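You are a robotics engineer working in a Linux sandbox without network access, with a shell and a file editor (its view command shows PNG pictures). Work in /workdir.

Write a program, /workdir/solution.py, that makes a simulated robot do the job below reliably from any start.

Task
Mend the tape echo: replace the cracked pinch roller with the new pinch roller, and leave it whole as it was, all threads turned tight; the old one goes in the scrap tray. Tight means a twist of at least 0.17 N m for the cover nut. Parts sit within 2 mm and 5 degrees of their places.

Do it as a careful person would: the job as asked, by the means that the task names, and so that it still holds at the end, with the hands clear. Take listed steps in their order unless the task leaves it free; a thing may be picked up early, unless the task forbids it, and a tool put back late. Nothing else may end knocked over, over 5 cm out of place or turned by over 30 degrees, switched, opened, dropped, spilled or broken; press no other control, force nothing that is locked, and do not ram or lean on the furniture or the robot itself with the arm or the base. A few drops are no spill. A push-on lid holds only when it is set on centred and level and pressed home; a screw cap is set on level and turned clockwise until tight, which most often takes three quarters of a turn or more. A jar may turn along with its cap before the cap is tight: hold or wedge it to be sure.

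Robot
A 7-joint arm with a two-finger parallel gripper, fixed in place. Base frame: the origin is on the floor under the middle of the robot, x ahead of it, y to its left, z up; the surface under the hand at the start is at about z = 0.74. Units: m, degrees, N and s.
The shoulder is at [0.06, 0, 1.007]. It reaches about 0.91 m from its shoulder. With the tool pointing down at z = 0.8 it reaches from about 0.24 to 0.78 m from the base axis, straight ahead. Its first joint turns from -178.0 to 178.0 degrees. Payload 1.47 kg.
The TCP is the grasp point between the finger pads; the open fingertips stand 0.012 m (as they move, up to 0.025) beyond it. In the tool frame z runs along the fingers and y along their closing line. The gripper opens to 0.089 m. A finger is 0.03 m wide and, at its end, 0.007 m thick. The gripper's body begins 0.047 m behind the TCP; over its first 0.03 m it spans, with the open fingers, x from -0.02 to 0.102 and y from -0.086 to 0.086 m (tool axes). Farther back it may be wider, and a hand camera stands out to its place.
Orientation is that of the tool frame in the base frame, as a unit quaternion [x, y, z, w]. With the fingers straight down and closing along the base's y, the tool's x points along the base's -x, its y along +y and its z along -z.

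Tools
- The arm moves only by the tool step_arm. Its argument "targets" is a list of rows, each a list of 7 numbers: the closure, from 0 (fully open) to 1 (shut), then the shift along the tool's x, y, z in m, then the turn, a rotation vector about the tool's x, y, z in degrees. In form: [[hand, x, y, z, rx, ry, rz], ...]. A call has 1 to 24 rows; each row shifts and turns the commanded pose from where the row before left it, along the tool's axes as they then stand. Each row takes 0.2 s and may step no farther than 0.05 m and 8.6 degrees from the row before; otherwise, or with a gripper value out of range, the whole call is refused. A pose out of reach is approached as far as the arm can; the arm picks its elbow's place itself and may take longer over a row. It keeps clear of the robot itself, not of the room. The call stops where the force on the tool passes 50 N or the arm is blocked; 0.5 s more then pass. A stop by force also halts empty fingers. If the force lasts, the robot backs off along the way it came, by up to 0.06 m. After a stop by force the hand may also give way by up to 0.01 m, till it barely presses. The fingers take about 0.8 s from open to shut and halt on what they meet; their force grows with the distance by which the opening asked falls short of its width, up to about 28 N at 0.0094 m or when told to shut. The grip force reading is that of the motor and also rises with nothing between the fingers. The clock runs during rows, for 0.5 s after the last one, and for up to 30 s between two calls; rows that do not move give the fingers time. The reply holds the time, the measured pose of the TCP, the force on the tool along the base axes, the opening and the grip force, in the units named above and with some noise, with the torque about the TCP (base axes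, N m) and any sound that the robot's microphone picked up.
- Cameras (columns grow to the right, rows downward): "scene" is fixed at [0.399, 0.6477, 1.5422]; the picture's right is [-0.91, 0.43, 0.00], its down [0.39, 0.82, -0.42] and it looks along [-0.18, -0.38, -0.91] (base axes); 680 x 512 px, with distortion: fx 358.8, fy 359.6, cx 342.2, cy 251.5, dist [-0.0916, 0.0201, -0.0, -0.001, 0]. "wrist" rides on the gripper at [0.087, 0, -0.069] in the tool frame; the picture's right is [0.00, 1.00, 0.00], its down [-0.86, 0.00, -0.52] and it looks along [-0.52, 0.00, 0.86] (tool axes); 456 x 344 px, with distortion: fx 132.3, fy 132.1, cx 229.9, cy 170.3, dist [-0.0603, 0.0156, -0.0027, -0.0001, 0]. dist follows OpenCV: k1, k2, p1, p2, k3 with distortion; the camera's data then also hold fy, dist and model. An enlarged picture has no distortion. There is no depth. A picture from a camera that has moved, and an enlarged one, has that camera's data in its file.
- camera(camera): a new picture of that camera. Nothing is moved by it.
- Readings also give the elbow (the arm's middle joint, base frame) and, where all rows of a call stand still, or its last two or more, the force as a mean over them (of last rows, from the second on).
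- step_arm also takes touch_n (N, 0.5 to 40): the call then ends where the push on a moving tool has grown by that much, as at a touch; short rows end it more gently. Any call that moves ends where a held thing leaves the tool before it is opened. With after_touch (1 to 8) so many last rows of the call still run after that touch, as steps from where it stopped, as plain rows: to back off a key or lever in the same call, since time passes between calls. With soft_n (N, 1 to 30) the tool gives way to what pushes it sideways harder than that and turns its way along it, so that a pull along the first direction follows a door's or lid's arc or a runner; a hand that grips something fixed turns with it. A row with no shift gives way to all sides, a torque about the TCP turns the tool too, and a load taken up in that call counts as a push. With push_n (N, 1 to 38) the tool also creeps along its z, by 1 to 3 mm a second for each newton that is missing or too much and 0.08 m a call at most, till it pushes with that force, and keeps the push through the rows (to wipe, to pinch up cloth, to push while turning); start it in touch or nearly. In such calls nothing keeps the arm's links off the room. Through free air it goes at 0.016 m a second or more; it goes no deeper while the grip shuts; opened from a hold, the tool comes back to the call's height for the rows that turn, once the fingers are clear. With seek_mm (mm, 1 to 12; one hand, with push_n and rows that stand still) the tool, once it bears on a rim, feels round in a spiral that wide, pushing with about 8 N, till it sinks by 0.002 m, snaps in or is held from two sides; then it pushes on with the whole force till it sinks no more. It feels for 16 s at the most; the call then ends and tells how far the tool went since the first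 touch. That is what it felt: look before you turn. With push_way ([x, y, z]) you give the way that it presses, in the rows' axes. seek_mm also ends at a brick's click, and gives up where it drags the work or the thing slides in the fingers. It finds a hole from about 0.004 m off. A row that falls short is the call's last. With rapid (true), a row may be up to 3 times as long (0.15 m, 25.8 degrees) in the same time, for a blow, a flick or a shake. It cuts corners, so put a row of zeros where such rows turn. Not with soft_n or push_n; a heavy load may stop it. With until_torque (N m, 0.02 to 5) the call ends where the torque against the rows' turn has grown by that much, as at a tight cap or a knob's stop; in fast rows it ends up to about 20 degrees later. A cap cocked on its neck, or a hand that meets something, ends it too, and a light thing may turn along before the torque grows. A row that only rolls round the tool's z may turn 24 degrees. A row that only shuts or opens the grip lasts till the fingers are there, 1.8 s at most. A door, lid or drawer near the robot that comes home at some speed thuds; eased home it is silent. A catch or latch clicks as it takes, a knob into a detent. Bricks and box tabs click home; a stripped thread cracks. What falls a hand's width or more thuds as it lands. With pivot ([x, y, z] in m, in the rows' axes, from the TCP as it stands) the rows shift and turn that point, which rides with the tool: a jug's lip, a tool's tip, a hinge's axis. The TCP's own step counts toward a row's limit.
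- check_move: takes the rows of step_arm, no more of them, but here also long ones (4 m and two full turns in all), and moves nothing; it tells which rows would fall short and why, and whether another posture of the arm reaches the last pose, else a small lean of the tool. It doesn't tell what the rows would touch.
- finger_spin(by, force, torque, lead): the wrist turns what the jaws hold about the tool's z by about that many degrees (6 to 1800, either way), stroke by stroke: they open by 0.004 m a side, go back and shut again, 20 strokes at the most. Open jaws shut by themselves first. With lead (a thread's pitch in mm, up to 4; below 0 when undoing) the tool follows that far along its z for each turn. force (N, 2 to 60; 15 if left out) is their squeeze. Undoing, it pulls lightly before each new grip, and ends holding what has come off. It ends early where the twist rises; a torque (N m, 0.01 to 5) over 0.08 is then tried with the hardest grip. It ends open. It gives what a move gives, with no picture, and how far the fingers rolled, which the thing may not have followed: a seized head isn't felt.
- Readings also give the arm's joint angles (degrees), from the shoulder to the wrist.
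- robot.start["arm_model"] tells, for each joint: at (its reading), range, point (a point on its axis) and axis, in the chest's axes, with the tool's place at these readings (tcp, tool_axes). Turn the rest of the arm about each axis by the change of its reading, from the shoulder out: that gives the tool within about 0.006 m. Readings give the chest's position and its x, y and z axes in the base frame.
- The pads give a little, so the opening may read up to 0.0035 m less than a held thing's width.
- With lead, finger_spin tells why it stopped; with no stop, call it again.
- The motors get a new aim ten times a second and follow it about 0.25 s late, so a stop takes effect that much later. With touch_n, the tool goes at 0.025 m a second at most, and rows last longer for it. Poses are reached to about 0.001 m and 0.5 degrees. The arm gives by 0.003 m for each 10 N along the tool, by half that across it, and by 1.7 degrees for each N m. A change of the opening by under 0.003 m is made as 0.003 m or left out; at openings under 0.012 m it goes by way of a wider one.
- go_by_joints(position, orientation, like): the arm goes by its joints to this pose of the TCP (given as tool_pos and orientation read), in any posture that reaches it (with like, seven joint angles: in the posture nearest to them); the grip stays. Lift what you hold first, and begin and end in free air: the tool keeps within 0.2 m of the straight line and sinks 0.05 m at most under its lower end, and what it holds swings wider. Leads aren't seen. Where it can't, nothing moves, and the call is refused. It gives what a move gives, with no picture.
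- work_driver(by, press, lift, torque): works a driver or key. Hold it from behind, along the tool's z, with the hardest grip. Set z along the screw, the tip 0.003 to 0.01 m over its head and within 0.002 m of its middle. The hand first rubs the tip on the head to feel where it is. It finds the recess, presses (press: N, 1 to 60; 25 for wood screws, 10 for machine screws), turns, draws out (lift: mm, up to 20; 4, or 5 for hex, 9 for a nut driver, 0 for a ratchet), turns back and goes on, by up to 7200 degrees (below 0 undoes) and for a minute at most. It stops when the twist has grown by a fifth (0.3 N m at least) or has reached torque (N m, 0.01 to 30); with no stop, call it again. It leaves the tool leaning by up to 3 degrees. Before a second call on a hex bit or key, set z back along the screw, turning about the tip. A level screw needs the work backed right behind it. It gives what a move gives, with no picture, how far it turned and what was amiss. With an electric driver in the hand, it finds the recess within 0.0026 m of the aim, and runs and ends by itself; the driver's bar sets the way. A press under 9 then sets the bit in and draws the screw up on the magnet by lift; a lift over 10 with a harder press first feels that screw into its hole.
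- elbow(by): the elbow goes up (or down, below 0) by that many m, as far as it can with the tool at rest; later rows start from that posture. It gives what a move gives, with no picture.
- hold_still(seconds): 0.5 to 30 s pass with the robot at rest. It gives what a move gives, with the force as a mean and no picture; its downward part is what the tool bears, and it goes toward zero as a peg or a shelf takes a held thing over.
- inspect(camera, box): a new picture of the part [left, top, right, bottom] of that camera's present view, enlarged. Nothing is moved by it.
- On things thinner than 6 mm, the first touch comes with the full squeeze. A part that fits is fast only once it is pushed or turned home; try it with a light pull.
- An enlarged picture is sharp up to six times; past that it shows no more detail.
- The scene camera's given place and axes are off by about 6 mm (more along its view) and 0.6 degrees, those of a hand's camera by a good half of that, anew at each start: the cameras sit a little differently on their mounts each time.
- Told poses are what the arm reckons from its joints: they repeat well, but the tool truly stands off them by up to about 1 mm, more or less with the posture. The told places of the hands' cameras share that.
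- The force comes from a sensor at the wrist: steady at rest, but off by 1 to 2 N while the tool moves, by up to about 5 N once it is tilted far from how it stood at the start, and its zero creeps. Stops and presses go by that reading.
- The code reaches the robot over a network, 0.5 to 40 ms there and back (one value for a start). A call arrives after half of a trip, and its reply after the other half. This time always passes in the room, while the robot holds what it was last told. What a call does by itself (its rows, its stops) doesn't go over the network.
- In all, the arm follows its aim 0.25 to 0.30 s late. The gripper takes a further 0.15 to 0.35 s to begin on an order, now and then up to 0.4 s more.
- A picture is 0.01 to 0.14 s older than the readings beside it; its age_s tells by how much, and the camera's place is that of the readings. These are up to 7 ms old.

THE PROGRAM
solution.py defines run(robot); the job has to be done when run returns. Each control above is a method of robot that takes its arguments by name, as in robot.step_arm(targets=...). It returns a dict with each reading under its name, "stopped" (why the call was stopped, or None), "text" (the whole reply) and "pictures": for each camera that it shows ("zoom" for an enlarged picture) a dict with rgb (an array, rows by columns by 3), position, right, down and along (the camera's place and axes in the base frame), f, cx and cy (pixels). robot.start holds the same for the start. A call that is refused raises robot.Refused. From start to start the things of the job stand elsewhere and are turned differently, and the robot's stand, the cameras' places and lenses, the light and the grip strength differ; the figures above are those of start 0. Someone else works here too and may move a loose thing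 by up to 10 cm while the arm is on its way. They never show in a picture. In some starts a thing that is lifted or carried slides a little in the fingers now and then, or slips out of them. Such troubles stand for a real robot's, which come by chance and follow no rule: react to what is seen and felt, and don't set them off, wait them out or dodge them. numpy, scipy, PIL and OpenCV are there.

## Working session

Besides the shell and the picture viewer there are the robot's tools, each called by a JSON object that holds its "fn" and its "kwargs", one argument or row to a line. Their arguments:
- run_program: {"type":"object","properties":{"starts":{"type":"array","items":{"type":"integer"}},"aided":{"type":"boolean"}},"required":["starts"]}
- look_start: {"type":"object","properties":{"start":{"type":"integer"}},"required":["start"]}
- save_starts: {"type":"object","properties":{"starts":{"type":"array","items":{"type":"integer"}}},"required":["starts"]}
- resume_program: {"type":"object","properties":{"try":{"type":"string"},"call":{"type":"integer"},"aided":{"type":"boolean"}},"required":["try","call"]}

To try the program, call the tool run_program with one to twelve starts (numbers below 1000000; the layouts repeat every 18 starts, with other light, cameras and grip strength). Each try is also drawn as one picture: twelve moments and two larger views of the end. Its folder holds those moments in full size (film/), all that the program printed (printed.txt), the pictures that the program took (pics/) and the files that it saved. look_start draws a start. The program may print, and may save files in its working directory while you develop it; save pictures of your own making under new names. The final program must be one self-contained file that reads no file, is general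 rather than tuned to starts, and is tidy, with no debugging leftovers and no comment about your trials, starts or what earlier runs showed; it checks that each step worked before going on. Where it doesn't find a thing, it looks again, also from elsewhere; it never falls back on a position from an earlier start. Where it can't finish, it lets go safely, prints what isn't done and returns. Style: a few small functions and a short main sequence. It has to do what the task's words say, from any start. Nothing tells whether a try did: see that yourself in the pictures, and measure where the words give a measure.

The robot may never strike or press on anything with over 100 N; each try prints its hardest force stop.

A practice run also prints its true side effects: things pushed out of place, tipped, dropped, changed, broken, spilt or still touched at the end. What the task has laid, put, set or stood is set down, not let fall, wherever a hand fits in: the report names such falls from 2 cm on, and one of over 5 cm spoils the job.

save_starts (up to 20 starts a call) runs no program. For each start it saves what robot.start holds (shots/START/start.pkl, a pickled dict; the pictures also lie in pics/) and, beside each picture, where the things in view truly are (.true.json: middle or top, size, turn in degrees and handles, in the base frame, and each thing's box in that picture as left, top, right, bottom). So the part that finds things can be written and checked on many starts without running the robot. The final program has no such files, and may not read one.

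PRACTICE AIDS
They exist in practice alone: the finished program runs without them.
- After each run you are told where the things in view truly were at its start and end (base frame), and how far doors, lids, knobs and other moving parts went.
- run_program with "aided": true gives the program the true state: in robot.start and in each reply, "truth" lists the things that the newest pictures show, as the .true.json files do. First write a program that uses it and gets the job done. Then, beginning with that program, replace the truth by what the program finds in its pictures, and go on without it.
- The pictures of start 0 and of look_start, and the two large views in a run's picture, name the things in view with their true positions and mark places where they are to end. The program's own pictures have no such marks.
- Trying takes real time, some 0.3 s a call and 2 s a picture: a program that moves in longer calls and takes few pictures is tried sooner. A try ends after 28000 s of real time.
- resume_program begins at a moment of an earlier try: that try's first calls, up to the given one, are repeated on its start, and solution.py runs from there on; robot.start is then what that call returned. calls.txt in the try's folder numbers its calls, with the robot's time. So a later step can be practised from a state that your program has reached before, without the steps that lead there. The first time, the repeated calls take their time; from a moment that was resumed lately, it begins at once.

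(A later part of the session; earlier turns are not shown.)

```bash
cd /workdir && sed -n 420,1000p dev/main.py
```

```text
        half = size / 2 / np.clip(zoom, 1, 6)
        middle = np.clip(middle, half, size - half)
        box = np.rint([*(middle - half), *(middle + half)]).astype(int).tolist()
        return View(self.robot.inspect(camera="wrist", box=box)["pictures"]["zoom"], self.mount)

    def look(self, place=None, span=None):
        """The wrist camera's whole view, or the part of it that spans so much about a place."""
        if place is None:
            return self.enlarge((0, 0), 1)
        v = self.sight @ ((place - self.p) @ self.R - self.eye)
        ray, f = v[:2] / max(v[2], 0.01), self.lens["f"]
        middle = (self.lens["cx"], self.lens["cy"]) + f * ray / (1 - self.lens["dist"][0] * min(ray @ ray, 1.5))
        return self.enlarge(middle, self.lens["rgb"].shape[0] * v[2] / (f * span * np.sqrt(1 + ray @ ray)))


def hand_gap(points, p, R, opening):
    """Least distance from the hand to any of the points, below zero if one is inside it."""
    x, y, z = ((points - p) @ R).T
    boxes = [(-0.015, 0.015, opening / 2 + 0.008, 0.025), (-0.016, 0.016, opening / 2 + 0.016, 0.0),
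             (-0.019, 0.019, opening / 2 + 0.042, -0.018), (-0.04, 0.04, 0.07, -0.047),
             (0.0, 0.11, 0.03, -0.047), (-0.07, 0.07, 0.07, -0.14)]
    gaps = [np.stack([np.maximum(x0 - x, x - x1), np.abs(y) - half, z - end]) for x0, x1, half, end in boxes]
    return min((np.linalg.norm(np.maximum(d, 0), axis=0) + np.minimum(d.max(0), 0)).min(initial=1) for d in gaps)


# ---------------------------------------------------------------- the bench

class Bench:
    """What is known of the table and of the things on it."""

    def __init__(self):
        self.table, self.echo, self.grey, self.poses = 0.74, None, None, {}
        self.bare = np.zeros(PLAN.shape[:2], bool)

    def on_echo(self, point):
        return Pose(self.echo.p + self.echo.R @ point, self.echo.R)

    def fitting_yaw(self, part):
        """The hand's yaw over the echo: closing across the cover, and along it beside the capstan."""
        return outward(heading(self.echo.R[:, 0 if part is COVER else 1]), self.echo.p)

    def seated(self, part, within=0.004):
        pose = self.poses.get(part)
        return pose and np.linalg.norm(pose.p - self.on_echo(part.seat).p) < within + part.proud and slant(pose.R) < 8

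    def move_echo(self, pose):
        """Note the echo's pose; what lies on it has gone along."""
        spin = pose.R @ self.echo.R.T
        for thing, (p, R) in self.poses.items():
            if p[2] > self.table + 0.06:
                self.poses[thing] = Pose(pose.p + spin @ (p - self.echo.p), spin @ R)
        self.echo = pose

    def relief(self, xy):
        """Height of the table, echo, tray or cover at each place."""
        blocks = [(self.poses[TRAY], block) for block in TRAY_BLOCKS if TRAY in self.poses]
        blocks += [(self.echo, block) for block in ECHO_BLOCKS]
        if COVER in self.poses:
            blocks.append((self.poses[COVER], (*COVER_BLOCK, COVER.height / 2)))
        z = np.full(xy.shape[:-1], self.table)
        for (p, R), (x0, x1, y0, y1, top) in blocks:
            x, y = np.moveaxis((xy[..., :2] - p[:2]) @ R[:2, :2], -1, 0)
            z[(x > x0) & (x < x1) & (y > y0) & (y < y1)] = p[2] + top
        return z

    def map_table(self, view):
        """Note where the view shows bare table, wherever hand and echo do not hide it."""
        ground = at(PLAN, self.table)
        uv = view.project(ground)
        x, y = np.moveaxis((uv - view.centre) / view.f, -1, 0)
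        seen = view.shows(uv) & ((y < 0.05) | (np.abs(x) > 0.45 + 0.9 * y))
        for height in (0.002, 0.024, 0.045, 0.064, 0.085, 0.105):
            sight = ground + (view.eye - ground) * height / (view.eye[2] - self.table)
            seen &= self.relief(sight) < self.table + height
        colour = cv2.GaussianBlur(view.colour(ground), (0, 0), 1)
        sample = seen & self.bare
        if sample.sum() < 500:
            sample = seen & (np.linalg.norm(PLAN - self.on_echo(WINDOW).p[:2], axis=-1) < 0.2)
        red, blue, light = np.moveaxis(colour - np.median(colour[sample if sample.any() else seen], 0), -1, 0)
        bare = (np.hypot((red + 0.06 * light) / 0.09, blue / 0.12) < 1) & (np.abs(light + 0.15) < 0.95)
        self.bare[seen] = cv2.medianBlur(bare.astype(np.uint8), 3)[seen] > 0

    def heights(self, but=None):
        """How high things may stand: those not known the higher, the broader they are."""
        z = self.relief(PLAN)
        unknown = ~self.bare & (z == self.table)
        if but is not None:
            unknown &= np.linalg.norm(PLAN - but[:2], axis=-1) > 0.03
        breadth = CELL * cv2.distanceTransform(unknown.astype(np.uint8), cv2.DIST_L2, 5)
        z = z + np.minimum(2.2 * breadth, 0.27)
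        for part, (p, _) in self.poses.items():
            if part.round and (but is None or np.linalg.norm(p - but) > 0.005):
                spot = np.linalg.norm(PLAN - p[:2], axis=-1) < 0.014
                z[spot] = np.maximum(z[spot], p[2] + 0.008)
        return z

    def free_spot(self, near):
        """A place on the table with room all round it, within easy reach."""
        room = CELL * cv2.distanceTransform((self.heights() == self.table).astype(np.uint8), cv2.DIST_L2, 5)
        strain = np.maximum(np.abs(np.linalg.norm(PLAN - SHOULDER[:2], axis=-1) - 0.47) - 0.1, 0)
        score = np.minimum(room, 0.08) - 0.1 * np.linalg.norm(PLAN - near[:2], axis=-1) - 0.5 * strain
        if room.max() < 0.035:
            raise Setback("no free spot is seen on the table")
        return at(PLAN.reshape(-1, 2)[np.argmax(np.where(room < 0.035, -9, score))], self.table)

    def has_tint(self, view, thing, pose):
        if thing.round:
            patch = np.vstack([arc(0.37 * thing.width, 0.45 * thing.height, 16), arc(thing.width / 2, 0, 6, 60)])
        else:
            patch = thing.top * [0.7, 0.7, 1, 1, 1, 1]
        tint = np.median(view.colour(thing.placed(*pose, view.eye, patch)[0]), 0)[:2] - self.grey
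        return thing.tint == min(TINTS, key=lambda name: np.linalg.norm(tint - TINTS[name]))


# ---------------------------------------------------------------- finding

def sight(view, thing, guess, rise=0.0004, reach=None):
    """The pose of a thing near a guess, however it lies there, or None."""
    if thing.round:
        base = guess.p - thing.rest(guess.R) * UP + square(reach or 0.009, 0.0015)
        attitudes = [R for R in ATTITUDES if thing.top is not thing.under or R[2, 2] > -0.1]
        for _ in range(2):
            tries = [(base + thing.rest(R) * UP, R) for R in attitudes]
            pose, quality = match(view, thing, tries, 0.0015, np.array([0.005, 0.005, rise, 8, 8, 8]))
            flat = abs(slant(pose.R) - 90) > 75
            attitudes = lying(180 * (slant(pose.R) > 90), [0]) if flat else [pose.R]
    else:
        step = (reach or 0.015) / 5 if (reach or 0) < 0.03 else 0.006
        yaws = range(-180, 180, 4) if thing is SHUT_ECHO else range(-88, 90, 4)
        tries = [(guess.p + square(reach or 0.015, step), turn((heading(guess.R[:, 0]) + yaw) * UP)) for yaw in yaws]
        tip = 1.0 if thing is COVER else 0.0
        pose, quality = match(view, thing, tries, step, np.array([0.005, 0.005, rise, tip, tip, 3]))
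    return pose if quality > 0.45 else None


def examine(arm, bench, thing, guess):
    """Look for a thing where it is thought to be; note and return its pose, or None."""
    view = arm.look(guess.p, thing.span)
    pose = sight(view, thing, guess, 0.003 if thing is COVER else 0.0004)
    if pose and bench.has_tint(view, thing, pose):
        bench.poses[thing] = pose
        return pose
    return None


def suspects(arm, bench, thing):
    """The likeliest poses of a thing in all that the wrist camera sees."""
    if not thing.round:
        heights = (0.02,) if thing is TRAY else (0.11, COVER.height)
        view = arm.look()
        return [Pose(at(p, bench.table + z - (z if thing is TRAY else thing.height / 2)), R)
                for z in heights for p, R in marked(view, MARKS[thing], bench.table + z)]
    found, size = [], np.array(arm.lens["rgb"].shape[1::-1])
    ground = arm.p + square(0.45, 0.0025)
    ground = at(ground, bench.relief(ground))
    for tile in [(u, v) for v in (0.16, 0.45) for u in (0.2, 0.5, 0.8)]:
        view = arm.enlarge(size * tile, 2.8)
        base = ground[view.shows(view.project(ground))]
        for R in lying(0, [0]) + lying(90, range(0, 180, 36)) if len(base) else []:
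            places = base + thing.rest(R) * UP
            score = view.contrast(*thing.placed(places, R, view.eye), 1.3)
            found += [(score[i], Pose(places[i], R)) for i in peaks(score, places, 6, 0.015)
                      if bench.has_tint(view, thing, Pose(places[i], R))]
    if not found:
        return []
    score, poses = zip(*found)
    return [poses[i] for i in peaks(np.array(score), np.array([pose.p for pose in poses]), 4, 0.02)]


def find(arm, bench, thing):
    """Find a thing where it was last, or else search from above there and all round the echo."""
    last = bench.poses.get(thing)
    if last:
        on_echo = last.p[2] > bench.table + 0.06
        arm.hover(last.p, bench.table + CARRY, bench.fitting_yaw(thing) if on_echo else None)
        if on_echo:
            check_echo(arm, bench)
        if examine(arm, bench, thing, bench.poses[thing]):
            return bench.poses[thing]
    around = [bench.on_echo((x, y, 0)).p for x, y in ((0, 0), (-0.25, 0), (0, 0.2), (0.25, 0), (0, -0.15))]
    for place in ([last.p] if last else []) + around:
        arm.hover(place, bench.table + LOOKOUT)
        for guess in suspects(arm, bench, thing):
            arm.hover(guess.p, bench.table + LOOKOUT - 0.04, azimuth(guess.p) + 30)
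            if examine(arm, bench, thing, guess):
                return bench.poses[thing]
    raise Setback(f"the {thing.name} is not to be seen")


def find_echo(arm, bench):
    """Find the shut echo by its blue cover, from where the scene camera shows it or from elsewhere."""
    size = arm.robot.start["pictures"]["scene"]["rgb"].shape[1::-1]
    scene = View(arm.robot.inspect(camera="scene", box=[0, 0, *size])["pictures"]["zoom"], np.zeros(6))
    top = bench.table + NUT.seat[2]
    places = [pose.p for pose in marked(scene, COVER_MARK, top)[:1]]
    for place in places + [SHOULDER + turn(way * UP) @ (0.5, 0, 0) for way in (20, 65, -25, 45, 0, -65)]:
        arm.hover(place, bench.table + LOOKOUT)
        for p, R in marked(arm.look(), COVER_MARK, top):
            arm.hover(p, bench.table + LOOKOUT)
            pose = sight(arm.look(p, 0.3), SHUT_ECHO, Pose(at(p, bench.table), R), 0.01, 0.02)
            if pose:
                return Pose(at(pose.p, bench.table), pose.R)
    raise Setback("the tape echo is not to be seen")


def check_echo(arm, bench):
    """See where the echo stands now: it is loose, and may have been nudged or moved."""
    shape = SHUT_ECHO if bench.seated(COVER) else OPEN_ECHO
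    middle = bench.on_echo((0, 0.02, 0.07)).p
    pose = sight(arm.look(middle, shape.span), shape, bench.echo)
    if not pose:
        stance = arm.p, arm.yaw
        arm.hover(middle, bench.table + LOOKOUT)
        pose = sight(arm.look(middle, 0.5), shape, bench.echo, reach=0.12)
        arm.travel(*stance)
    if pose:
        shift = np.linalg.norm(pose.p - bench.echo.p)
        bench.move_echo(Pose(at(pose.p, bench.table), pose.R))
        if shift > 0.02:
            raise Setback("the tape echo has been moved")


def check_hold(arm):
    """See how the part sits in the fingers; keeps what was thought if it is not made out."""
    part, (offset, tilt) = arm.load, arm.hold
    view = arm.look(arm.p + arm.R @ offset, 0.07 if part.round else 0.16)
    places = arm.p + (offset + square(0.0105, 0.0015)[:, [0, 2, 1]]) @ arm.R.T
    tries = [(places, arm.R @ tool_axes(0, tilt + more).T) for more in (0, -8, 8, -16, 16, -28, 28, -40, 40)]
    pose, quality = match(view, part, tries, 0.0015, np.array([0.004, 0.001, 0.003, 0.5, 5, 0.5]), arm.R)
    if quality > 0.4:
        x, _, z = pose.R[:, 2] @ arm.R
        arm.hold = Hold((pose.p - arm.p) @ arm.R, np.degrees(np.arctan2(x, -z)))
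    return quality > 0.4


# ---------------------------------------------------------------- handling

def gap_for(part):
    return part.width + (0.016 if part.round else 0.019)


def best_stance(arm, bench, part, middle, stances):
    """Of the stances (yaw, lean, offset of the part, merit), the clearest that the arm reaches."""
    points = at(PLAN, bench.heights(middle)).reshape(-1, 3)
    points = points[(np.linalg.norm(points - middle, axis=-1) < 0.33) & (points[:, 2] > middle[2] - 0.003)]
    rated = []
    for yaw, lean, offset, merit in stances:
        R = tool_axes(yaw, lean)
        p, twist = middle - R @ offset, abs(wrap(yaw - azimuth(middle)))
        if twist < 152 and np.linalg.norm(p - WRIST * R[:, 2] - SHOULDER) < WRIST_REACH + 0.02:
            gap = hand_gap(points, p, R, gap_for(part))
            rated.append((min(gap, 0.02) + merit - 1e-5 * twist, p, yaw, lean, offset))
    for _, p, yaw, lean, offset in sorted(rated, key=lambda stance: -stance[0])[:25]:
        if arm.reaches(p, yaw, lean) and arm.reaches(at(p, bench.table + CARRY), yaw, lean):
            return yaw, lean, offset
    raise Setback(f"the hand cannot get there with the {part.name}")


def grip_offset(height, lean):
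    """Where between the fingers to take a part whose middle is so high, keeping their tips off its support."""
    room, s, c = height - 0.0018, abs(np.sin(np.radians(lean))), np.cos(np.radians(lean))
    inset = np.clip((room - 0.0034 * c) / max(s, 1e-3), 0.003, HALF_FINGER) if lean else HALF_FINGER
    return np.array([np.sign(lean) * (inset - HALF_FINGER), 0, max(0.02, FINGERTIP - (room - inset * s) / c)])


def upright_lean(R, yaw, lean):
    """The lean at which a part with these axes stands upright, if taken at this yaw and lean."""
    x, _, z = R[:, 2] @ tool_axes(yaw, lean)
    return np.degrees(np.arctan2(x, -z))


def along_cover(bench, pose):
    """The yaw along the cover that keeps it the same way round as on the echo."""
    usual = bench.fitting_yaw(COVER)
    return usual + wrap(2 * (heading(pose.R[:, 0]) - usual)) / 2


def choose_grip(arm, bench, part):
    """Yaw, lean and offset for taking a part; one that lies wrong is taken so that it can be tipped."""
    pose = bench.poses[part]
    if not part.round or bench.seated(part):
        yaw = bench.fitting_yaw(part) if part.round else along_cover(bench, pose)
        return yaw, 0, grip_offset(part.height / 2, 0)
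    bench.map_table(arm.look())
    yaws = range(0, 360, 10) if abs(slant(pose.R) - 90) > 75 else heading(pose.R[:, 2]) + np.array([0, 180])
    stances = []
    for yaw in yaws:
        leans = {0: 0.0, 12: -0.01, 24: -0.012, 36: -0.014}
        for lean in TIPPING if slant(pose.R) > 60 and part is not OLD_ROLLER else ():
            if slant(pose.R) > 160 and lean > 0 or -40 < upright_lean(pose.R, yaw, lean) < 70:
                leans[lean] = 0.008
        stances += [(yaw, lean, grip_offset(part.rest(pose.R), lean), merit) for lean, merit in leans.items()]
    return best_stance(arm, bench, part, pose.p, stances)


def reach_for(arm, bench, part):
    """Find a part and bring the open fingers round it, looking once more from close by."""
    pose = find(arm, bench, part)
    arm.hover(pose.p, bench.table + CARRY, None if arm.p[2] > bench.table + CARRY + 0.05 else arm.yaw)
    yaw, lean, offset = choose_grip(arm, bench, part)
    R = tool_axes(yaw, lean)
    near = pose.p - R @ (offset + (0, 0, 0.04))
    arm.grip(gap_for(part))
    arm.travel(at(near, max(near[2], bench.table + CARRY)), yaw, lean)
    arm.lower(near, yaw, lean)
    seen = examine(arm, bench, part, pose)
    if not seen or np.linalg.norm(seen.p - pose.p) > 0.008 or part.round and seen.R[:, 2] @ pose.R[:, 2] < 0.9:
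        raise Setback(f"the {part.name} does not lie as it did")
    yaw = yaw if part.round else along_cover(bench, seen)
    R = tool_axes(yaw, lean)
    arm.lower(seen.p - R @ (offset + (0, 0, 0.014)), yaw, lean)
    arm.lower(seen.p - R @ offset, yaw, lean, 0.003)
    arm.hold = Hold(offset, upright_lean(seen.R, yaw, lean))


def take(arm, bench, part):
    """Take a part from wherever it lies, unscrewing or easing it off if it is in its seat."""
    reach_for(arm, bench, part)
    seated = bench.seated(part)
    if seated and part is NUT:
        unscrew(arm)
    else:
        arm.grip(0)
    if abs(arm.state["gripper_width"] - part.width) > 0.004:
        raise Setback(f"the fingers missed the {part.name}")
    arm.load = part
    arm.move(arm.p + 0.014 * UP, step=0.001 if seated else 0.003, **({"soft_n": 2} if seated and part is CAP else {}))
    del bench.poses[part]
    arm.move(at(arm.p, bench.table + CARRY), step=0.015)


def unscrew(arm):
    for _ in range(7):
        if "come off" in arm.call("finger_spin", by=-1800, lead=-1.0, torque=0.6):
            arm.closure = 1.0
            return
    raise Setback("the cover nut does not come off")


def set_down(arm, bench, place, yaws, more_leans=(0,)):
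    """Set the held part on what lies at a place, as near to upright as the hand can lean."""
    part = arm.load
    check_hold(arm)
    offset, tilt = arm.hold
    flat = next((lean for lean in wrap(tilt + np.array([0, 90, -90, 180])) if -38 < lean < 68))
    attitude = tool_axes(0, flat) @ tool_axes(0, tilt).T
    middle = place + part.rest(attitude) * UP
    stances = [(yaw, flat + more, offset, -0.0005 * more) for yaw in yaws for more in more_leans]
    yaw, lean, _ = best_stance(arm, bench, part, middle, stances) if len(stances) > 1 else stances[0][:3]
    R = tool_axes(yaw, lean)
    p = middle - R @ offset
    p[2] = max(p[2], place[2] + FINGERTIP * abs(R[2, 2]) + HALF_FINGER * abs(R[2, 0]))
    arm.travel(at(p, bench.table + CARRY), yaw, lean)
    arm.lower(p + 0.012 * UP, yaw, lean)
    if not arm.feel_down(p[2] - 0.008):
        raise Setback(f"nothing is there to bear the {part.name}")
    bench.poses[part] = Pose(at(arm.held_pose().p, middle[2]), turn(yaw * UP) @ attitude)
    arm.grip(gap_for(part))
    arm.move(arm.p + 0.03 * UP, step=0.01)
    arm.move(at(arm.p, bench.table + CARRY))


def park(arm, bench):
    """Set the held part down: the cover on the tape window, a small part on a free spot of the table."""
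    if arm.load is COVER:
        return set_down(arm, bench, bench.on_echo(WINDOW).p, [bench.fitting_yaw(COVER)])
    spot = bench.free_spot(bench.echo.p)
    arm.hover(spot, bench.table + CARRY)
    bench.map_table(arm.look())
    set_down(arm, bench, bench.free_spot(spot), range(0, 360, 10))


def fetch(arm, bench, part):
    """End with the part upright and well within the fingers, setting it down and taking it anew as needed."""
    for _ in range(7):
        if not arm.load:
            take(arm, bench, part)
        if check_hold(arm) and well_held(arm):
            return
        park(arm, bench)
    raise Setback(f"the {part.name} does not come to sit well in the fingers")


def well_held(arm):
    (x, _, z), tilt = arm.hold
    return abs(tilt) < 9 and abs(x) < 0.008 and z < FINGERTIP + 0.002


def fit(arm, bench, part):
    """Fetch a part, line it up over its seat and feel it down into it."""
    if arm.load is COVER:       # it hides the echo, which has to be seen afresh
        park(arm, bench)
    fetch(arm, bench, part)
    arm.travel(at(bench.on_echo(part.seat).p, bench.table + CARRY), bench.fitting_yaw(part))
    if part is not COVER:
        check_echo(arm, bench)
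    seat, yaw = bench.on_echo(part.seat).p + part.proud * UP, bench.fitting_yaw(part)
    if not (check_hold(arm) and well_held(arm)):
        raise Setback(f"the {part.name} has slid in the fingers")
    lean = arm.hold.tilt if abs(arm.hold.tilt) > 1.5 else 0
    p = seat - tool_axes(yaw, lean) @ arm.hold.offset
    arm.lower(p + 0.028 * UP, yaw, lean)
    arm.move(p + 0.025 * UP, yaw, lean)
    arm.feel_down(p[2] - 0.004)
    if arm.p[2] > p[2] + 0.0025:
        arm.call("step_arm", targets=arm.still(4), push_n=6, seek_mm=3)
        arm.feel_down(p[2] - 0.004)
    if arm.p[2] > p[2] + 0.0025:
        raise Setback(f"the {part.name} does not go into its place")
    bench.poses[part], arm.load = Pose(seat, bench.echo.R), None


def confirm_seated(arm, bench, part):
    """Let go of a part, rise and see that it sits where it belongs."""
    arm.grip(gap_for(part))
    arm.move(arm.p + 0.02 * UP, step=0.005)
    arm.move(at(arm.p, bench.table + CARRY))
    if not (examine(arm, bench, part, bench.on_echo(part.seat)) and bench.seated(part, 0.003)):
        raise Setback(f"the {part.name} is not seen in its place")


def touch_top(arm, top, margin):
    """Height of a top near this point, felt with the shut fingers, which stay on it."""
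    arm.move(at(arm.p, top[2] + SHUT_TIP + margin + 0.008), step=0.01)
    arm.grip(0)
    arm.lower(top + (SHUT_TIP + margin) * UP, None, 0)
    if not arm.feel_down(top[2] + SHUT_TIP - margin, 0.001):
        raise Setback("the fingers met nothing where a part should be")
    return arm.p[2] - SHUT_TIP


# ---------------------------------------------------------------- the steps

def get_bearings(arm, bench):
    """Find the echo, then calibrate the wrist camera and the table's height on its nut."""
    arm.grip(FULL_OPENING)
    arm.unwind(bench.table + LOOKOUT)
    arm.mount, bench.poses = np.zeros(6), {}
    bench.echo = find_echo(arm, bench)
    nut, way = bench.on_echo(NUT.seat), azimuth(bench.echo.p)
    views, pixels = [], []
    for height, aside, swing in ((0.27, 0, 0), (CARRY, 0, -80), (CARRY, 0.05, 0), (CARRY, 0, 80), (CARRY, 0, 0)):
        arm.hover(nut.p + turn(way * UP) @ (-aside, aside, 0), bench.table + height, way + swing)
        views.append(arm.look(nut.p, 0.08))
        pose = sight(views[-1], NUT, nut, 0.01, 0.018)
        if not pose:
            raise Setback("the cover nut is not seen on the cover")
        pixels.append(views[-1].project(pose.p))

    def misfit(x, z):
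        errors = [view.remount(x[:6]).project(at(x[6:], z)) - pixel for view, pixel in zip(views, pixels)]
        return np.concatenate(errors + [x[:3] / 0.004, x[3:6] / 0.25])

    first = least_squares(misfit, [*arm.mount, *nut.p[:2]], x_scale="jac", args=(nut.p[2],))
    z = touch_top(arm, at(first.x[6:], nut.p[2] + NUT.height / 2), 0.012) - NUT.height / 2
    best = least_squares(misfit, first.x, x_scale="jac", args=(z,))
    if np.abs(best.fun).max() > 6:
        raise Setback("the views of the cover nut do not agree")
    arm.mount, bench.table = best.x[:6], z - NUT.seat[2]
    bench.echo = Pose(at(best.x[6:], bench.table), bench.echo.R)
    bench.poses = {part: bench.on_echo(part.seat) for part in (NUT, COVER, CAP, OLD_ROLLER)}
    arm.move(arm.p + 0.03 * UP, step=0.01)
    arm.grip(FULL_OPENING)


def survey(arm, bench):
    """See the table, the scrap tray and the new roller before anything is taken apart."""
    arm.hover(bench.echo.p, bench.table + LOOKOUT)
    view = arm.look(bench.on_echo(WINDOW).p, 0.3)
    margins = np.vstack([line((x, -0.02, 0.0655), (x, 0.1, 0.0655), 20) for x in (-0.11, 0.11)])
    bench.grey = np.median(view.colour(SHUT_ECHO.placed(*bench.echo, None, margins)[0]), 0)[:2]
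    bench.map_table(arm.look())
    for thing in (TRAY, NEW_ROLLER):
        find(arm, bench, thing)
    bench.map_table(arm.look())


def lay_aside(arm, bench, part):
    """Take a part off and see it lie on the table or, if it is the cover, on the tape window."""
    if not arm.load:
        take(arm, bench, part)
    park(arm, bench)
    if not examine(arm, bench, part, bench.poses[part]):
        raise Setback(f"the {part.name} is not seen where it was set")


def in_tray(bench, part):
    tray, pose = bench.poses[TRAY], bench.poses[part]
    return (np.abs((pose.p - tray.p) @ tray.R) < (0.042, 0.035, 0.02)).all()


def scrap(arm, bench, part):
    """Set a part down in the scrap tray and see it lie there."""
    if not arm.load:
        take(arm, bench, part)
    tray = find(arm, bench, TRAY)
    arm.hover(tray.p, bench.table + CARRY)
    bench.map_table(arm.look())
    set_down(arm, bench, at(tray.p, bench.table + TRAY_BLOCKS[1][4]), range(0, 360, 10), (0, 12, 24))
    find(arm, bench, part)
    if not (examine(arm, bench, TRAY, tray) and in_tray(bench, part)):
        raise Setback(f"the {part.name} is not seen in the tray")


def put_back(arm, bench, part):
    fit(arm, bench, part)
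    confirm_seated(arm, bench, part)


def press_on(arm, bench, cap):
    """Set the cap on the spindle and press, harder each time, until it snaps home."""
    arm.sounds = ""
    fit(arm, bench, cap)
    top = at(arm.held_pose().p, bench.table + cap.seat[2] + cap.height / 2)
    arm.grip(gap_for(cap))
    touch_top(arm, top + cap.proud * UP, 0.006)
    for force in (14, 20, 26, 32, 38):
        if "snap" not in arm.sounds:
            arm.call("step_arm", targets=arm.still(8), push_n=force, soft_n=2)
    if "snap" not in arm.sounds and touch_top(arm, top, 0.004) > top[2] + 0.0008:
        raise Setback("the roller cap does not snap home")
    arm.move(arm.p + 0.01 * UP, step=0.003)
    confirm_seated(arm, bench, cap)


def screw_on(arm, bench, nut):
    """Set the nut on the stud, turn it tight and feel that it stands as low as it did."""
    fit(arm, bench, nut)
    tight = 0
    for _ in range(9):
        if tight < 2:
            tight = tight + 1 if "twist" in arm.call("finger_spin", by=1080, lead=1.0, torque=TWIST) else 0
    arm.grip(gap_for(nut))
    bench.poses[nut] = bench.on_echo(nut.seat)
    top = at(arm.held_pose().p, bench.poses[nut].p[2] + nut.height / 2)
    if tight < 2 or touch_top(arm, top + 0.003 * UP, 0.007) > top[2] + 0.0012:
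        raise Setback("the cover nut does not come tight on the cover")
    arm.move(arm.p + 0.02 * UP, step=0.005)


def persist(arm, bench, step, *things):
    """Do a step, beginning it anew from carrying height after each setback; returns whether it got done."""
    for _ in range(6):
        try:
            if arm.p[2] < bench.table + CARRY - 0.01:
                back_off(arm, bench)
            step(arm, bench, *things)
            return True
        except (Setback, arm.robot.Refused) as setback:
            print("Setback:", setback)
            if arm.lost:
                p = arm.held_pose().p
                below = Pose(at(p, bench.relief(p) + arm.lost.height / 2), turn(arm.yaw * UP))
                bench.poses.setdefault(arm.lost, below)
                arm.lost = None
    return False


def back_off(arm, bench):
    if not arm.load and arm.state["gripper_width"] > 0.005:
        arm.grip(min(arm.state["gripper_width"] + 0.008, FULL_OPENING))
    arm.move(at(arm.p, bench.table + CARRY), step=0.008)


def stand_clear(arm, bench):
    """Set down what is still held and lift the open hand clear of the work."""
    if arm.load:
        park(arm, bench)
    arm.move(at(arm.p, bench.table + CARRY + 0.08))
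    arm.grip(FULL_OPENING)


STEPS = [("find the tape echo", get_bearings),
         ("find the new roller and the scrap tray", survey),
         ("unscrew the cover nut", lay_aside, NUT),
         ("lift the head cover off", lay_aside, COVER),
         ("pull the roller cap off", lay_aside, CAP),
         ("put the cracked roller in the scrap tray", scrap, OLD_ROLLER),
         ("fit the new roller", put_back, NEW_ROLLER),
         ("press the roller cap on", press_on, CAP),
         ("put the head cover back", put_back, COVER),
```

```bash
cd /workdir && head -60 runs/014_start0/log.txt; cat dev/trace.py; ls runs/014_start0 runs/014_start0/pics
```

```text
===== 0 get_bearings t 0.0
   3 go_by_joints {} t 4.7 [0.1507, 0.431, 1.11] F [0.2, 0.0, 0.4] w 0.0888 gf 0.1    [69.3, -6.8, 8.1, 100.8, 1.1, 86.0, -0.9]
   see #8 tape echo q 0.66 [0.4249 0.4383 0.7398] slant 0.0 yaw -77.6 
   see #11 cover nut q 0.84 [0.4253 0.439  0.8556] slant 2.2 yaw 27.8 err [-2.7  2.   0.6] tilt 0
   see #14 cover nut q 0.71 [0.4273 0.4394 0.8538] slant 1.9 yaw -7.9 err [-0.7  2.4 -1.2] tilt 0
   see #16 cover nut q 0.75 [0.4253 0.439  0.8544] slant 1.0 yaw 123.1 err [-2.7  2.  -0.6] tilt 0
   see #18 cover nut q 0.70 [0.426  0.436  0.8539] slant 1.3 yaw 126.7 err [-2.  -1.  -1.1] tilt 0
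   see #20 cover nut q 0.72 [0.4253 0.4389 0.8545] slant 1.5 yaw 19.5 err [-2.7  1.9 -0.5] tilt 0
   24 step_arm {'touch_n': 2.5} t 38.4 [0.4269, 0.4378, 0.886] F [-0.2, -0.1, 0.7] w 0.0 gf 20.9 stopped in row 15: the force on the tool changed by as much as was asked; t   
  24 touch_top 0.8617 vs 0.8620
  mount [ 0.0018  0.0002 -0.0005 -0.0988 -0.0291 -0.1116] table 0.7397 echo [0.4269 0.4377 0.7397]
===== 26 survey t 41.9
  32 suspects scrap tray [array([0.248 , 0.64  , 0.7397]), array([0.74  , 0.324 , 0.7397])]
   see #35 scrap tray q 0.83 [0.2502 0.6367 0.7396] slant 0.0 yaw 85.9 err [ -0.8   0.7 -13.4] tilt 0
  35 examine scrap tray ok
  43 suspects new roller [array([0.4148, 0.0404, 0.7512]), array([ 0.4048, -0.0046,  0.7512]), array([0.0823, 0.3654, 0.7512]), array([0.4123, 0.0204, 0.7512])]
   see #46 new roller q 0.39 [0.4048 0.0497 0.7532] slant 60.1 yaw -177.6 err [ 156.8 -456.3    6.2] tilt 0
  46 examine new roller NOT SEEN
   see #48 new roller q 0.43 [0.3991 0.0024 0.7531] slant 63.7 yaw 175.3 err [ 151.1 -503.6    6.1] tilt 0
  48 examine new roller NOT SEEN
   see #50 new roller q 0.47 [0.0751 0.3669 0.7517] slant 95.4 yaw 37.8 err [-172.9 -139.1    4.7] tilt 0
  50 examine new roller ok
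===== 51 lay_aside cover nut t 80.8
   see #54 tape echo q 0.67 [0.4267 0.4373 0.7397] slant 0.0 yaw -77.8 
   see #55 cover nut q 0.65 [0.4267 0.4376 0.8547] slant 1.8 yaw 21.7 err [-1.3  0.6 -0.3] tilt 0
  55 examine cover nut ok
   see #60 cover nut q 0.63 [0.4264 0.4372 0.8543] slant 2.2 yaw 17.2 err [-1.6  0.2 -0.7] tilt 0
  60 examine cover nut ok
   63 finger_spin {'by': -1800, 'lead': -1.0, 'torque': 0.6} t 161.2 [0.4282, 0.4372, 0.877] F [0.5, 0.2, 0.1] w 0.0356 gf 0.1   -950.0 [9.2, 33.8, 49.5, 99.1, -29.4, 60.5, -173.6]
   64 finger_spin {'by': -1800, 'lead': -1.0, 'torque': 0.6} t 234.6 [0.4279, 0.4361, 0.8807] F [0.1, -0.2, -0.1] w 0.0359 gf 0.0   -890.0 [8.6, 33.5, 49.7, 99.0, -27.9, 60.5, -164.8]
   65 finger_spin {'by': -1800, 'lead': -1.0, 'torque': 0.6} t 266.2 [0.4275, 0.4359, 0.8869] F [0.2, 0.0, -0.7] w 0.024 gf 27.5 it has come off its thread and is still held  -360.0 [8.3, 33.2, 50.3, 98.5, -27.7, 61.7, -164.8]
   see #70 cover nut q 0.46 [0.285  0.4151 0.889 ] slant 5.5 yaw 62.9 err [-3.  -3.9 -5. ] tilt 1
  70 check_hold True [-4.9 -0.9 25.5] tilt 5.4
  72 best_stance cover nut at [0.308  0.38   0.7467] rel -113 lean 5 gap 0.021
   75 step_arm {'touch_n': 2.5} t 289.7 [0.3052, 0.3819, 0.7682] F [0.0, 0.0, 0.2] w 0.024 gf 27.5 stopped in row 11: the force on the tool changed by as much as was asked; t   
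   see #79 cover nut q 0.74 [0.3034 0.3831 0.7467] slant 11.7 yaw 172.6 err [-0.6  1.1 -0.3] tilt 0
  79 examine cover nut ok
===== 79 lay_aside head cover t 294.6
   see #81 tape echo q 0.67 [0.4267 0.4387 0.7396] slant 0.0 yaw -77.8 
   see #82 head cover q 0.76 [0.4265 0.4376 0.8263] slant 0.2 yaw -78.4 err [-1.5  0.6 -0.7] tilt 0
  82 examine head cover ok
   see #87 head cover q 0.90 [0.4265 0.4376 0.8268] slant 0.3 yaw -77.8 err [-1.5  0.6 -0.2] tilt 0
  87 examine head cover ok
   see #93 head cover q 0.69 [0.4257 0.4383 0.8944] slant 0.2 yaw 102.2 err [-1.3  1.3 -0.6] tilt 0
  93 check_hold True [ 0.7 -1.  20.1] tilt 0.5
   96 step_arm {'touch_n': 2.5} t 320.8 [0.4965, 0.4533, 0.8548] F [0.3, 0.6, 0.1] w 0.0559 gf 28.0 stopped in row 8: the force on the tool changed by as much as was asked; th   
   see #100 head cover q 0.75 [0.496  0.4535 0.8356] slant 0.8 yaw 101.4 err [-1.   1.5  0.6] tilt 0
  100 examine head cover ok
===== 100 lay_aside roller cap t 324.8
   see #102 tape echo q 0.91 [0.4269 0.4376 0.7396] slant 0.0 yaw -77.9 
   see #103 roller cap q 0.73 [0.4314 0.3874 0.8357] slant 1.0 yaw -164.6 err [-1.6  0.4 -0.3] tilt 0
  103 examine roller cap ok
   see #108 roller cap q 0.71 [0.4312 0.3874 0.8356] slant 1.0 yaw -177.7 err [-1.8  0.4 -0.4] tilt 0
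  108 examine roller cap ok
   112 step_arm {'soft_n': 2} t 342.3 [0.4316, 0.3868, 0.8711] F [-0.1, 0.1, -0.4] w 0.0189 gf 28.2  pop  
   see #116 roller cap q 0.78 [0.1708 0.525  0.8926] slant 0.7 yaw 87.2 err [-1.2 -0.  -0.4] tilt 0
  116 check_hold True [ 1.2 -1.  22.2] tilt 0.9
  118 best_stance roller cap at [0.168  0.524  0.7452] rel -2 lean 1 gap 0.026
   121 step_arm {'touch_n': 2.5} t 356.9 [0.1689, 0.522, 0.7668] F [-0.3, 0.3, 0.6] w 0.0189 gf 27.7 stopped in row 9: the force on the tool changed by as much as was asked; th   
   see #125 roller cap q 0.73 [0.1684 0.5244 0.7452] slant 0.6 yaw -148.2 err [-0.6  0.4  0.2] tilt 0


# ======== development trace ========
import builtins, pickle, time, traceback
np.set_printoptions(precision=4, suppress=True, linewidth=200)
_S={'truth':{},'n':0,'pic':0,'rec':[]}
_NAMES={'cracked roller':'cracked pinch roller','new roller':'new pinch roller'}
def _log(*x):
    with open('log.txt','a') as f: builtins.print(*x,file=f)
def print(*x):
    _log('##',*x); builtins.print('[%d]'%_S['n'],*x)
class _Proxy:
    def __init__(s,r): s._r=r; s.start=r.start; s.Refused=r.Refused
    def __getattr__(s,name):
        def f(**k):
            _S['n']+=1
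            try: r=getattr(s._r,name)(**k)
            except s._r.Refused as e: _S['n']-=1; _log('REFUSED',name,e); raise
            for t in r.get('truth',[]):
                if 'size' in t and 'centre' in t: _S['truth'][t['name']]=t
            if name=='inspect': _S['pic']=_S['n']
            if name=='check_move':
                if 'short' in r['text']: _log('  ',_S['n'],'check',r['text'][:110])
            elif 'tool_pos' in r:
                kk={a:b for a,b in k.items() if a not in('targets','like','orientation','position')}
                if r['stopped'] or r.get('heard') or name!='step_arm' or 'push_n' in k:
                    _log('  ',_S['n'],name,kk,'t',r['clock'],r['tool_pos'],'F',r['force'],'w',r['gripper_width'],'gf',r['grip_force'],(r['stopped'] or '')[:75],r.get('heard') or '',r.get('fingers rolled',''),r['joint angles'] if name!='step_arm' else '')
            return r
        return f
def _err(thing,pose):
    t=_S['truth'].get(_NAMES.get(thing.name,thing.name))
    if not t or pose is None or thing.name in('tape echo',): return ''
    return 'err %s tilt %d'%(((pose.p-t['centre'])*1000).round(1),t['tilt'])
_match=match
def match(view,thing,tries,step,slack,axes=np.eye(3)):
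    t0=time.process_time(); pose,q=_match(view,thing,tries,step,slack,axes)
    if not thing.round or len(tries)<20:
        _log('   see #%d'%_S['pic'],thing.name,'q %.2f'%q,pose.p,'slant %.1f yaw %.1f'%(slant(pose.R),heading(pose.R[:,2 if thing.round else 0])),_err(thing,pose))
    _S['rec'].append((_S['pic'],thing.name,pose.p,pose.R,q,view.eye,view.axes,view.f,view.centre,dict(_S['truth']))); pickle.dump(_S['rec'],open('rec.pkl','wb'))
    return pose,q
def _wrap(name,show=lambda a,r:''):
    g=globals()[name]
    def f(*a,**k):
        r=g(*a,**k); _log(' ',_S['n'],name,*[x.name for x in a if isinstance(x,Thing)],show(a,r)); return r
    globals()[name]=f
_wrap('check_hold',lambda a,r:'%s %s tilt %.1f'%(r,(a[0].hold.offset*1000).round(1),a[0].hold.tilt))
_wrap('best_stance',lambda a,r:'at %s rel %.0f lean %.0f gap %.3f'%(a[3],wrap(azimuth(a[3])-r[0]),r[1],_gap(a,r)))
def _gap(a,r):
    pts=at(PLAN,a[1].heights(a[3])).reshape(-1,3); pts=pts[(pts[:,2]>a[3][2]-.003)&(np.linalg.norm(pts-a[3],axis=-1)<.33)]; R=tool_axes(*r[:2])
    im=np.clip((a[1].heights(a[3])-a[1].table)*1500+(a[1].heights(a[3])>a[1].table)*60,0,255).astype('u1'); im=cv2.cvtColor(im,cv2.COLOR_GRAY2BGR)
    c=lambda p:tuple(int(x) for x in((p[1]+.9)/CELL,(p[0]+.9)/CELL)); cv2.line(im,c(a[3]),c(a[3]+0.1*R[:,0]),(0,0,255)); cv2.imwrite('map%03d.png'%_S['n'],im[225:,125:][::-1,::-1])
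    return hand_gap(pts,a[3]-R@r[2],R,gap_for(a[2]))
_wrap('touch_top',lambda a,r:'%.4f vs %.4f'%(r,a[1][2]))
_wrap('suspects',lambda a,r:[p.p for p in r])
_wrap('examine',lambda a,r:'ok' if r else 'NOT SEEN')
_persist=persist
def persist(arm,bench,step,*things):
    _log('=====',_S['n'],step.__name__,*[t.name for t in things],'t',arm.state['clock'])
    pickle.dump((_S['n'],arm.mount,bench.table,bench.echo and tuple(bench.echo),bench.grey,{k.name:tuple(v) for k,v in bench.poses.items()},np.packbits(bench.bare)),open('state%03d.pkl'%_S['n'],'wb'))
    r=_persist(arm,bench,step,*things)
    if step is get_bearings: _log('  mount',arm.mount,'table %.4f'%bench.table,'echo',bench.echo and bench.echo.p)
    return r
_run=run
def run(robot):
    try: _run(_Proxy(robot))
    except Exception: print(traceback.format_exc()[-900:])
runs/014_start0:
calls.txt
film
film.png
log.txt
map072.png
map118.png
map145.png
map160.png
map172.png
map184.png
map196.png
map208.png
map220.png
pics
printed.txt
rec.pkl
solution.py
state000.pkl
state026.pkl
state051.pkl
state079.pkl
state100.pkl
state125.pkl
state154.pkl
state224.pkl

runs/014_start0/pics:
000_scene.json
000_scene.png
000_wrist.json
000_wrist.png
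004_zoom.json
004_zoom.png
007_zoom.json
007_zoom.png
009_zoom.json
009_zoom.png
013_zoom.json
013_zoom.png
017_zoom.json
017_zoom.png
019_zoom.json
019_zoom.png
022_zoom.json
022_zoom.png
024_zoom.json
024_zoom.png
036_zoom.json
036_zoom.png
037_zoom.json
037_zoom.png
039_zoom.json
039_zoom.png
043_zoom.json
043_zoom.png
047_zoom.json
047_zoom.png
048_zoom.json
048_zoom.png
049_zoom.json
049_zoom.png
050_zoom.json
050_zoom.png
052_zoom.json
052_zoom.png
053_zoom.json
053_zoom.png
058_zoom.json
058_zoom.png
060_zoom.json
060_zoom.png
063_zoom.json
063_zoom.png
064_zoom.json
064_zoom.png
068_zoom.json
068_zoom.png
069_zoom.json
069_zoom.png
075_zoom.json
075_zoom.png
087_zoom.json
087_zoom.png
088_zoom.json
088_zoom.png
098_zoom.json
098_zoom.png
101_zoom.json
101_zoom.png
102_zoom.json
102_zoom.png
107_zoom.json
107_zoom.png
114_zoom.json
114_zoom.png
121_zoom.json
121_zoom.png
123_zoom.json
123_zoom.png
124_zoom.json
124_zoom.png
130_zoom.json
130_zoom.png
137_zoom.json
137_zoom.png
138_zoom.json
138_zoom.png
148_zoom.json
148_zoom.png
150_zoom.json
150_zoom.png
151_zoom.json
151_zoom.png
156_zoom.json
156_zoom.png
164_zoom.json
164_zoom.png
166_zoom.json
166_zoom.png
167_zoom.json
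167_zoom.png
178_zoom.json
178_zoom.png
179_zoom.json
179_zoom.png
181_zoom.json
181_zoom.png
183_zoom.json
183_zoom.png
190_zoom.json
190_zoom.png
194_zoom.json
194_zoom.png
196_zoom.json
196_zoom.png
202_zoom.json
202_zoom.png
207_zoom.json
207_zoom.png
209_zoom.json
209_zoom.png
215_zoom.json
215_zoom.png
219_zoom.json
219_zoom.png
221_zoom.json
221_zoom.png
228_zoom.json
228_zoom.png
232_zoom.json
232_zoom.png
234_zoom.json
234_zoom.png
241_zoom.json
241_zoom.png
245_zoom.json
245_zoom.png
247_zoom.json
247_zoom.png
253_zoom.json
253_zoom.png
```

```bash
cd /workdir && sed -n 1,60p runs/014_start0/calls.txt | cut -c1-150; cat dev/mont.py; cd runs/014_start0/pics; python3 /workdir/dev/mont.py 4 400 036_zoom.png 037_zoom.png 039_zoom.png 043_zoom.png 047_zoom.png 048_zoom.png 049_zoom.png 050_zoom.png 052_zoom.png 053_zoom.png 058_zoom.png 060_zoom.png 063_zoom.png 064_zoom.png 068_zoom.png 069_zoom.png
```

```text
1 0.8 s step_arm
2 1.9 s step_arm
3 4.7 s go_by_joints
4 4.7 s inspect
5 8.0 s step_arm
6 8.1 s inspect
7 10.0 s step_arm
8 10.0 s inspect
9 11.6 s step_arm
10 13.1 s step_arm
11 13.2 s inspect
12 16.8 s step_arm
13 18.4 s step_arm
14 18.4 s inspect
15 22.2 s step_arm
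16 22.3 s inspect
17 26.1 s step_arm
18 26.1 s inspect
19 30.0 s step_arm
20 30.0 s inspect
21 31.9 s step_arm
22 33.9 s step_arm
23 34.9 s step_arm
24 38.4 s step_arm
25 40.2 s step_arm
26 41.9 s step_arm
27 44.1 s step_arm
28 45.2 s step_arm
29 45.3 s inspect
30 45.3 s inspect
31 46.7 s step_arm
32 46.7 s inspect
33 49.9 s step_arm
34 51.3 s step_arm
35 51.3 s inspect
36 52.8 s step_arm
37 55.4 s step_arm
38 55.5 s inspect
39 57.2 s inspect
40 59.1 s inspect
41 60.7 s inspect
42 62.7 s inspect
43 68.0 s inspect
44 73.7 s step_arm
45 75.0 s step_arm
46 75.0 s inspect
47 76.6 s step_arm
48 76.6 s inspect
49 80.8 s step_arm
50 80.8 s inspect
51 81.1 s inspect
52 85.1 s step_arm
53 87.0 s step_arm
54 87.0 s inspect
55 87.6 s inspect
56 89.1 s step_arm
57 90.7 s step_arm
58 91.8 s step_arm
59 92.6 s step_arm
60 92.6 s inspect
import sys, cv2, numpy as np
def mont(files,out,cols=3,w=None):
    ims=[cv2.imread(f) if isinstance(f,str) else f for f in files]
    if w: ims=[cv2.resize(i,(w,int(i.shape[0]*w/i.shape[1])),interpolation=cv2.INTER_AREA if w<i.shape[1] else cv2.INTER_CUBIC) for i in ims]
    H=max(i.shape[0] for i in ims); W=max(i.shape[1] for i in ims)
    rows=-(-len(ims)//cols)
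    o=np.zeros((rows*H,cols*W,3),np.uint8)
    for k,i in enumerate(ims):
        o[k//cols*H:k//cols*H+i.shape[0],k%cols*W:k%cols*W+i.shape[1]]=i
        if isinstance(files[k],str): cv2.putText(o,files[k].split('/')[-1][:-4],(k%cols*W+3,k//cols*H+12),0,0.4,(0,255,0),1)
    cv2.imwrite(out,o)
if __name__=='__main__':
    mont(sys.argv[3:],'/workdir/dev/a.png',int(sys.argv[1]),int(sys.argv[2]) or None)
```

```bash
cd /workdir/runs/014_start0/pics; ls *_zoom.png | sed -n 9,24p | xargs python3 /workdir/dev/mont.py 4 400; cat 043_zoom.json
```

```text
{"position": [0.2141, 0.677, 1.1326], "right": [0.9722, 0.2343, 0.003], "down": [0.2042, -0.8535, 0.4794], "along": [0.1148, -0.4654, -0.8776], "f": 631.1, "cx": 190.1, "cy": 433.9, "age_s": 0.031}
```

View /workdir/dev/a.png

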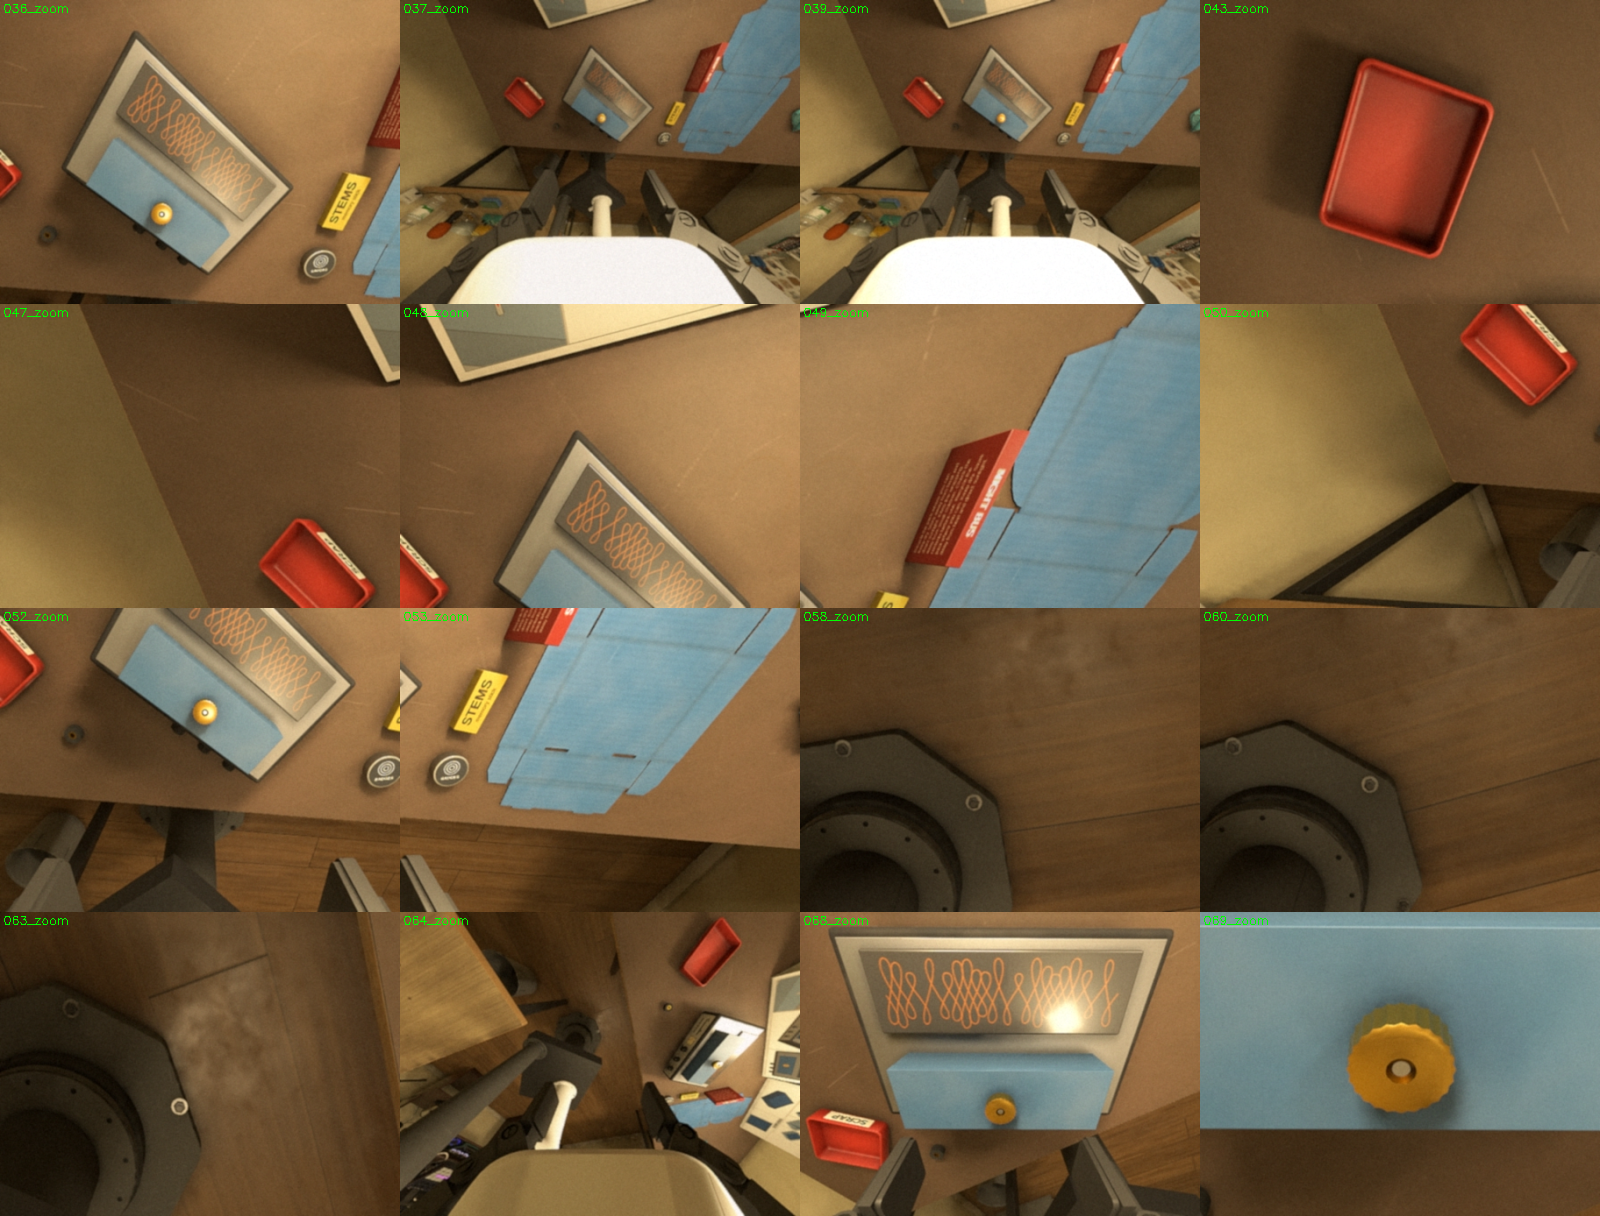

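```bash
cd /workdir/runs/014_start0; python3 /workdir/dev/mont.py 3 520 map072.png map118.png map145.png pics/000_scene.png film.png; cat /workdir/dev/data.py; ls /workdir/dev /workdir/runs
```

```text
import pickle,glob,cv2,numpy as np,json
np.set_printoptions(precision=4, suppress=True, linewidth=170)
RUNS=sorted(glob.glob('/workdir/runs/01[23]_start*'))
def load(run):
    m=pickle.load(open(run+'/meta.pkl','rb'))
    f=sorted(glob.glob(run+'/pics/*.png'))[2:]
    for a,b in zip(m,f):
        a['file']=b; a['pic']['rgb']=cv2.imread(b)[:,:,::-1].copy()
        a['T']={t['name']:t for t in a['truth'] if 'size' in t}
    for a in m:
        for t in a['T'].values(): t.setdefault('centre',t.get('top'))
    return m
def start(k):
    s=pickle.load(open(f'/workdir/shots/{k}/start.pkl','rb'))
    T={}
    for f in glob.glob(f'/workdir/shots/{k}/**/*.true.json',recursive=True):
        d=json.load(open(f)); d=d if isinstance(d,list) else d.get('things',d)
        for t in d:
            if 'size' in t: T[t['name']]=t
    return s,T
def undist(pic):
    if 'dist' not in pic: return pic
    K=np.array([[pic['f'],0,pic['cx']],[0,pic['fy'],pic['cy']],[0,0,1]]); K2=K.copy(); K2[1,1]=pic['f']
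    return dict(pic,rgb=cv2.undistort(pic['rgb'],K,np.array(pic['dist']),None,K2))
/workdir/dev:
a.png
cal.pkl
core.py
data.py
e1.py
e10.py
e11.py
e2.py
e3.py
e4.py
e5.py
e6.py
e7.py
e8.py
e9.py
ed.py
lib0.py
main.py
mk.sh
mont.py
scenes0.png
scenes1.png
scenes2.png
t1.py
t10.py
t2.py
t3.py
t4.py
t5.py
t6.py
t7.py
t8.py
t9.py
trace.py
vis.py

/workdir/runs:
002_start4
003_start0
004_start0
005_start0
006_start0
007_start0
008_start0
009_start0
010_start0
010_start7
011_start7
012_start1
012_start3
012_start5
013_start2
013_start4
013_start6
013_start7
013_start8
013_start9
014_start0
```

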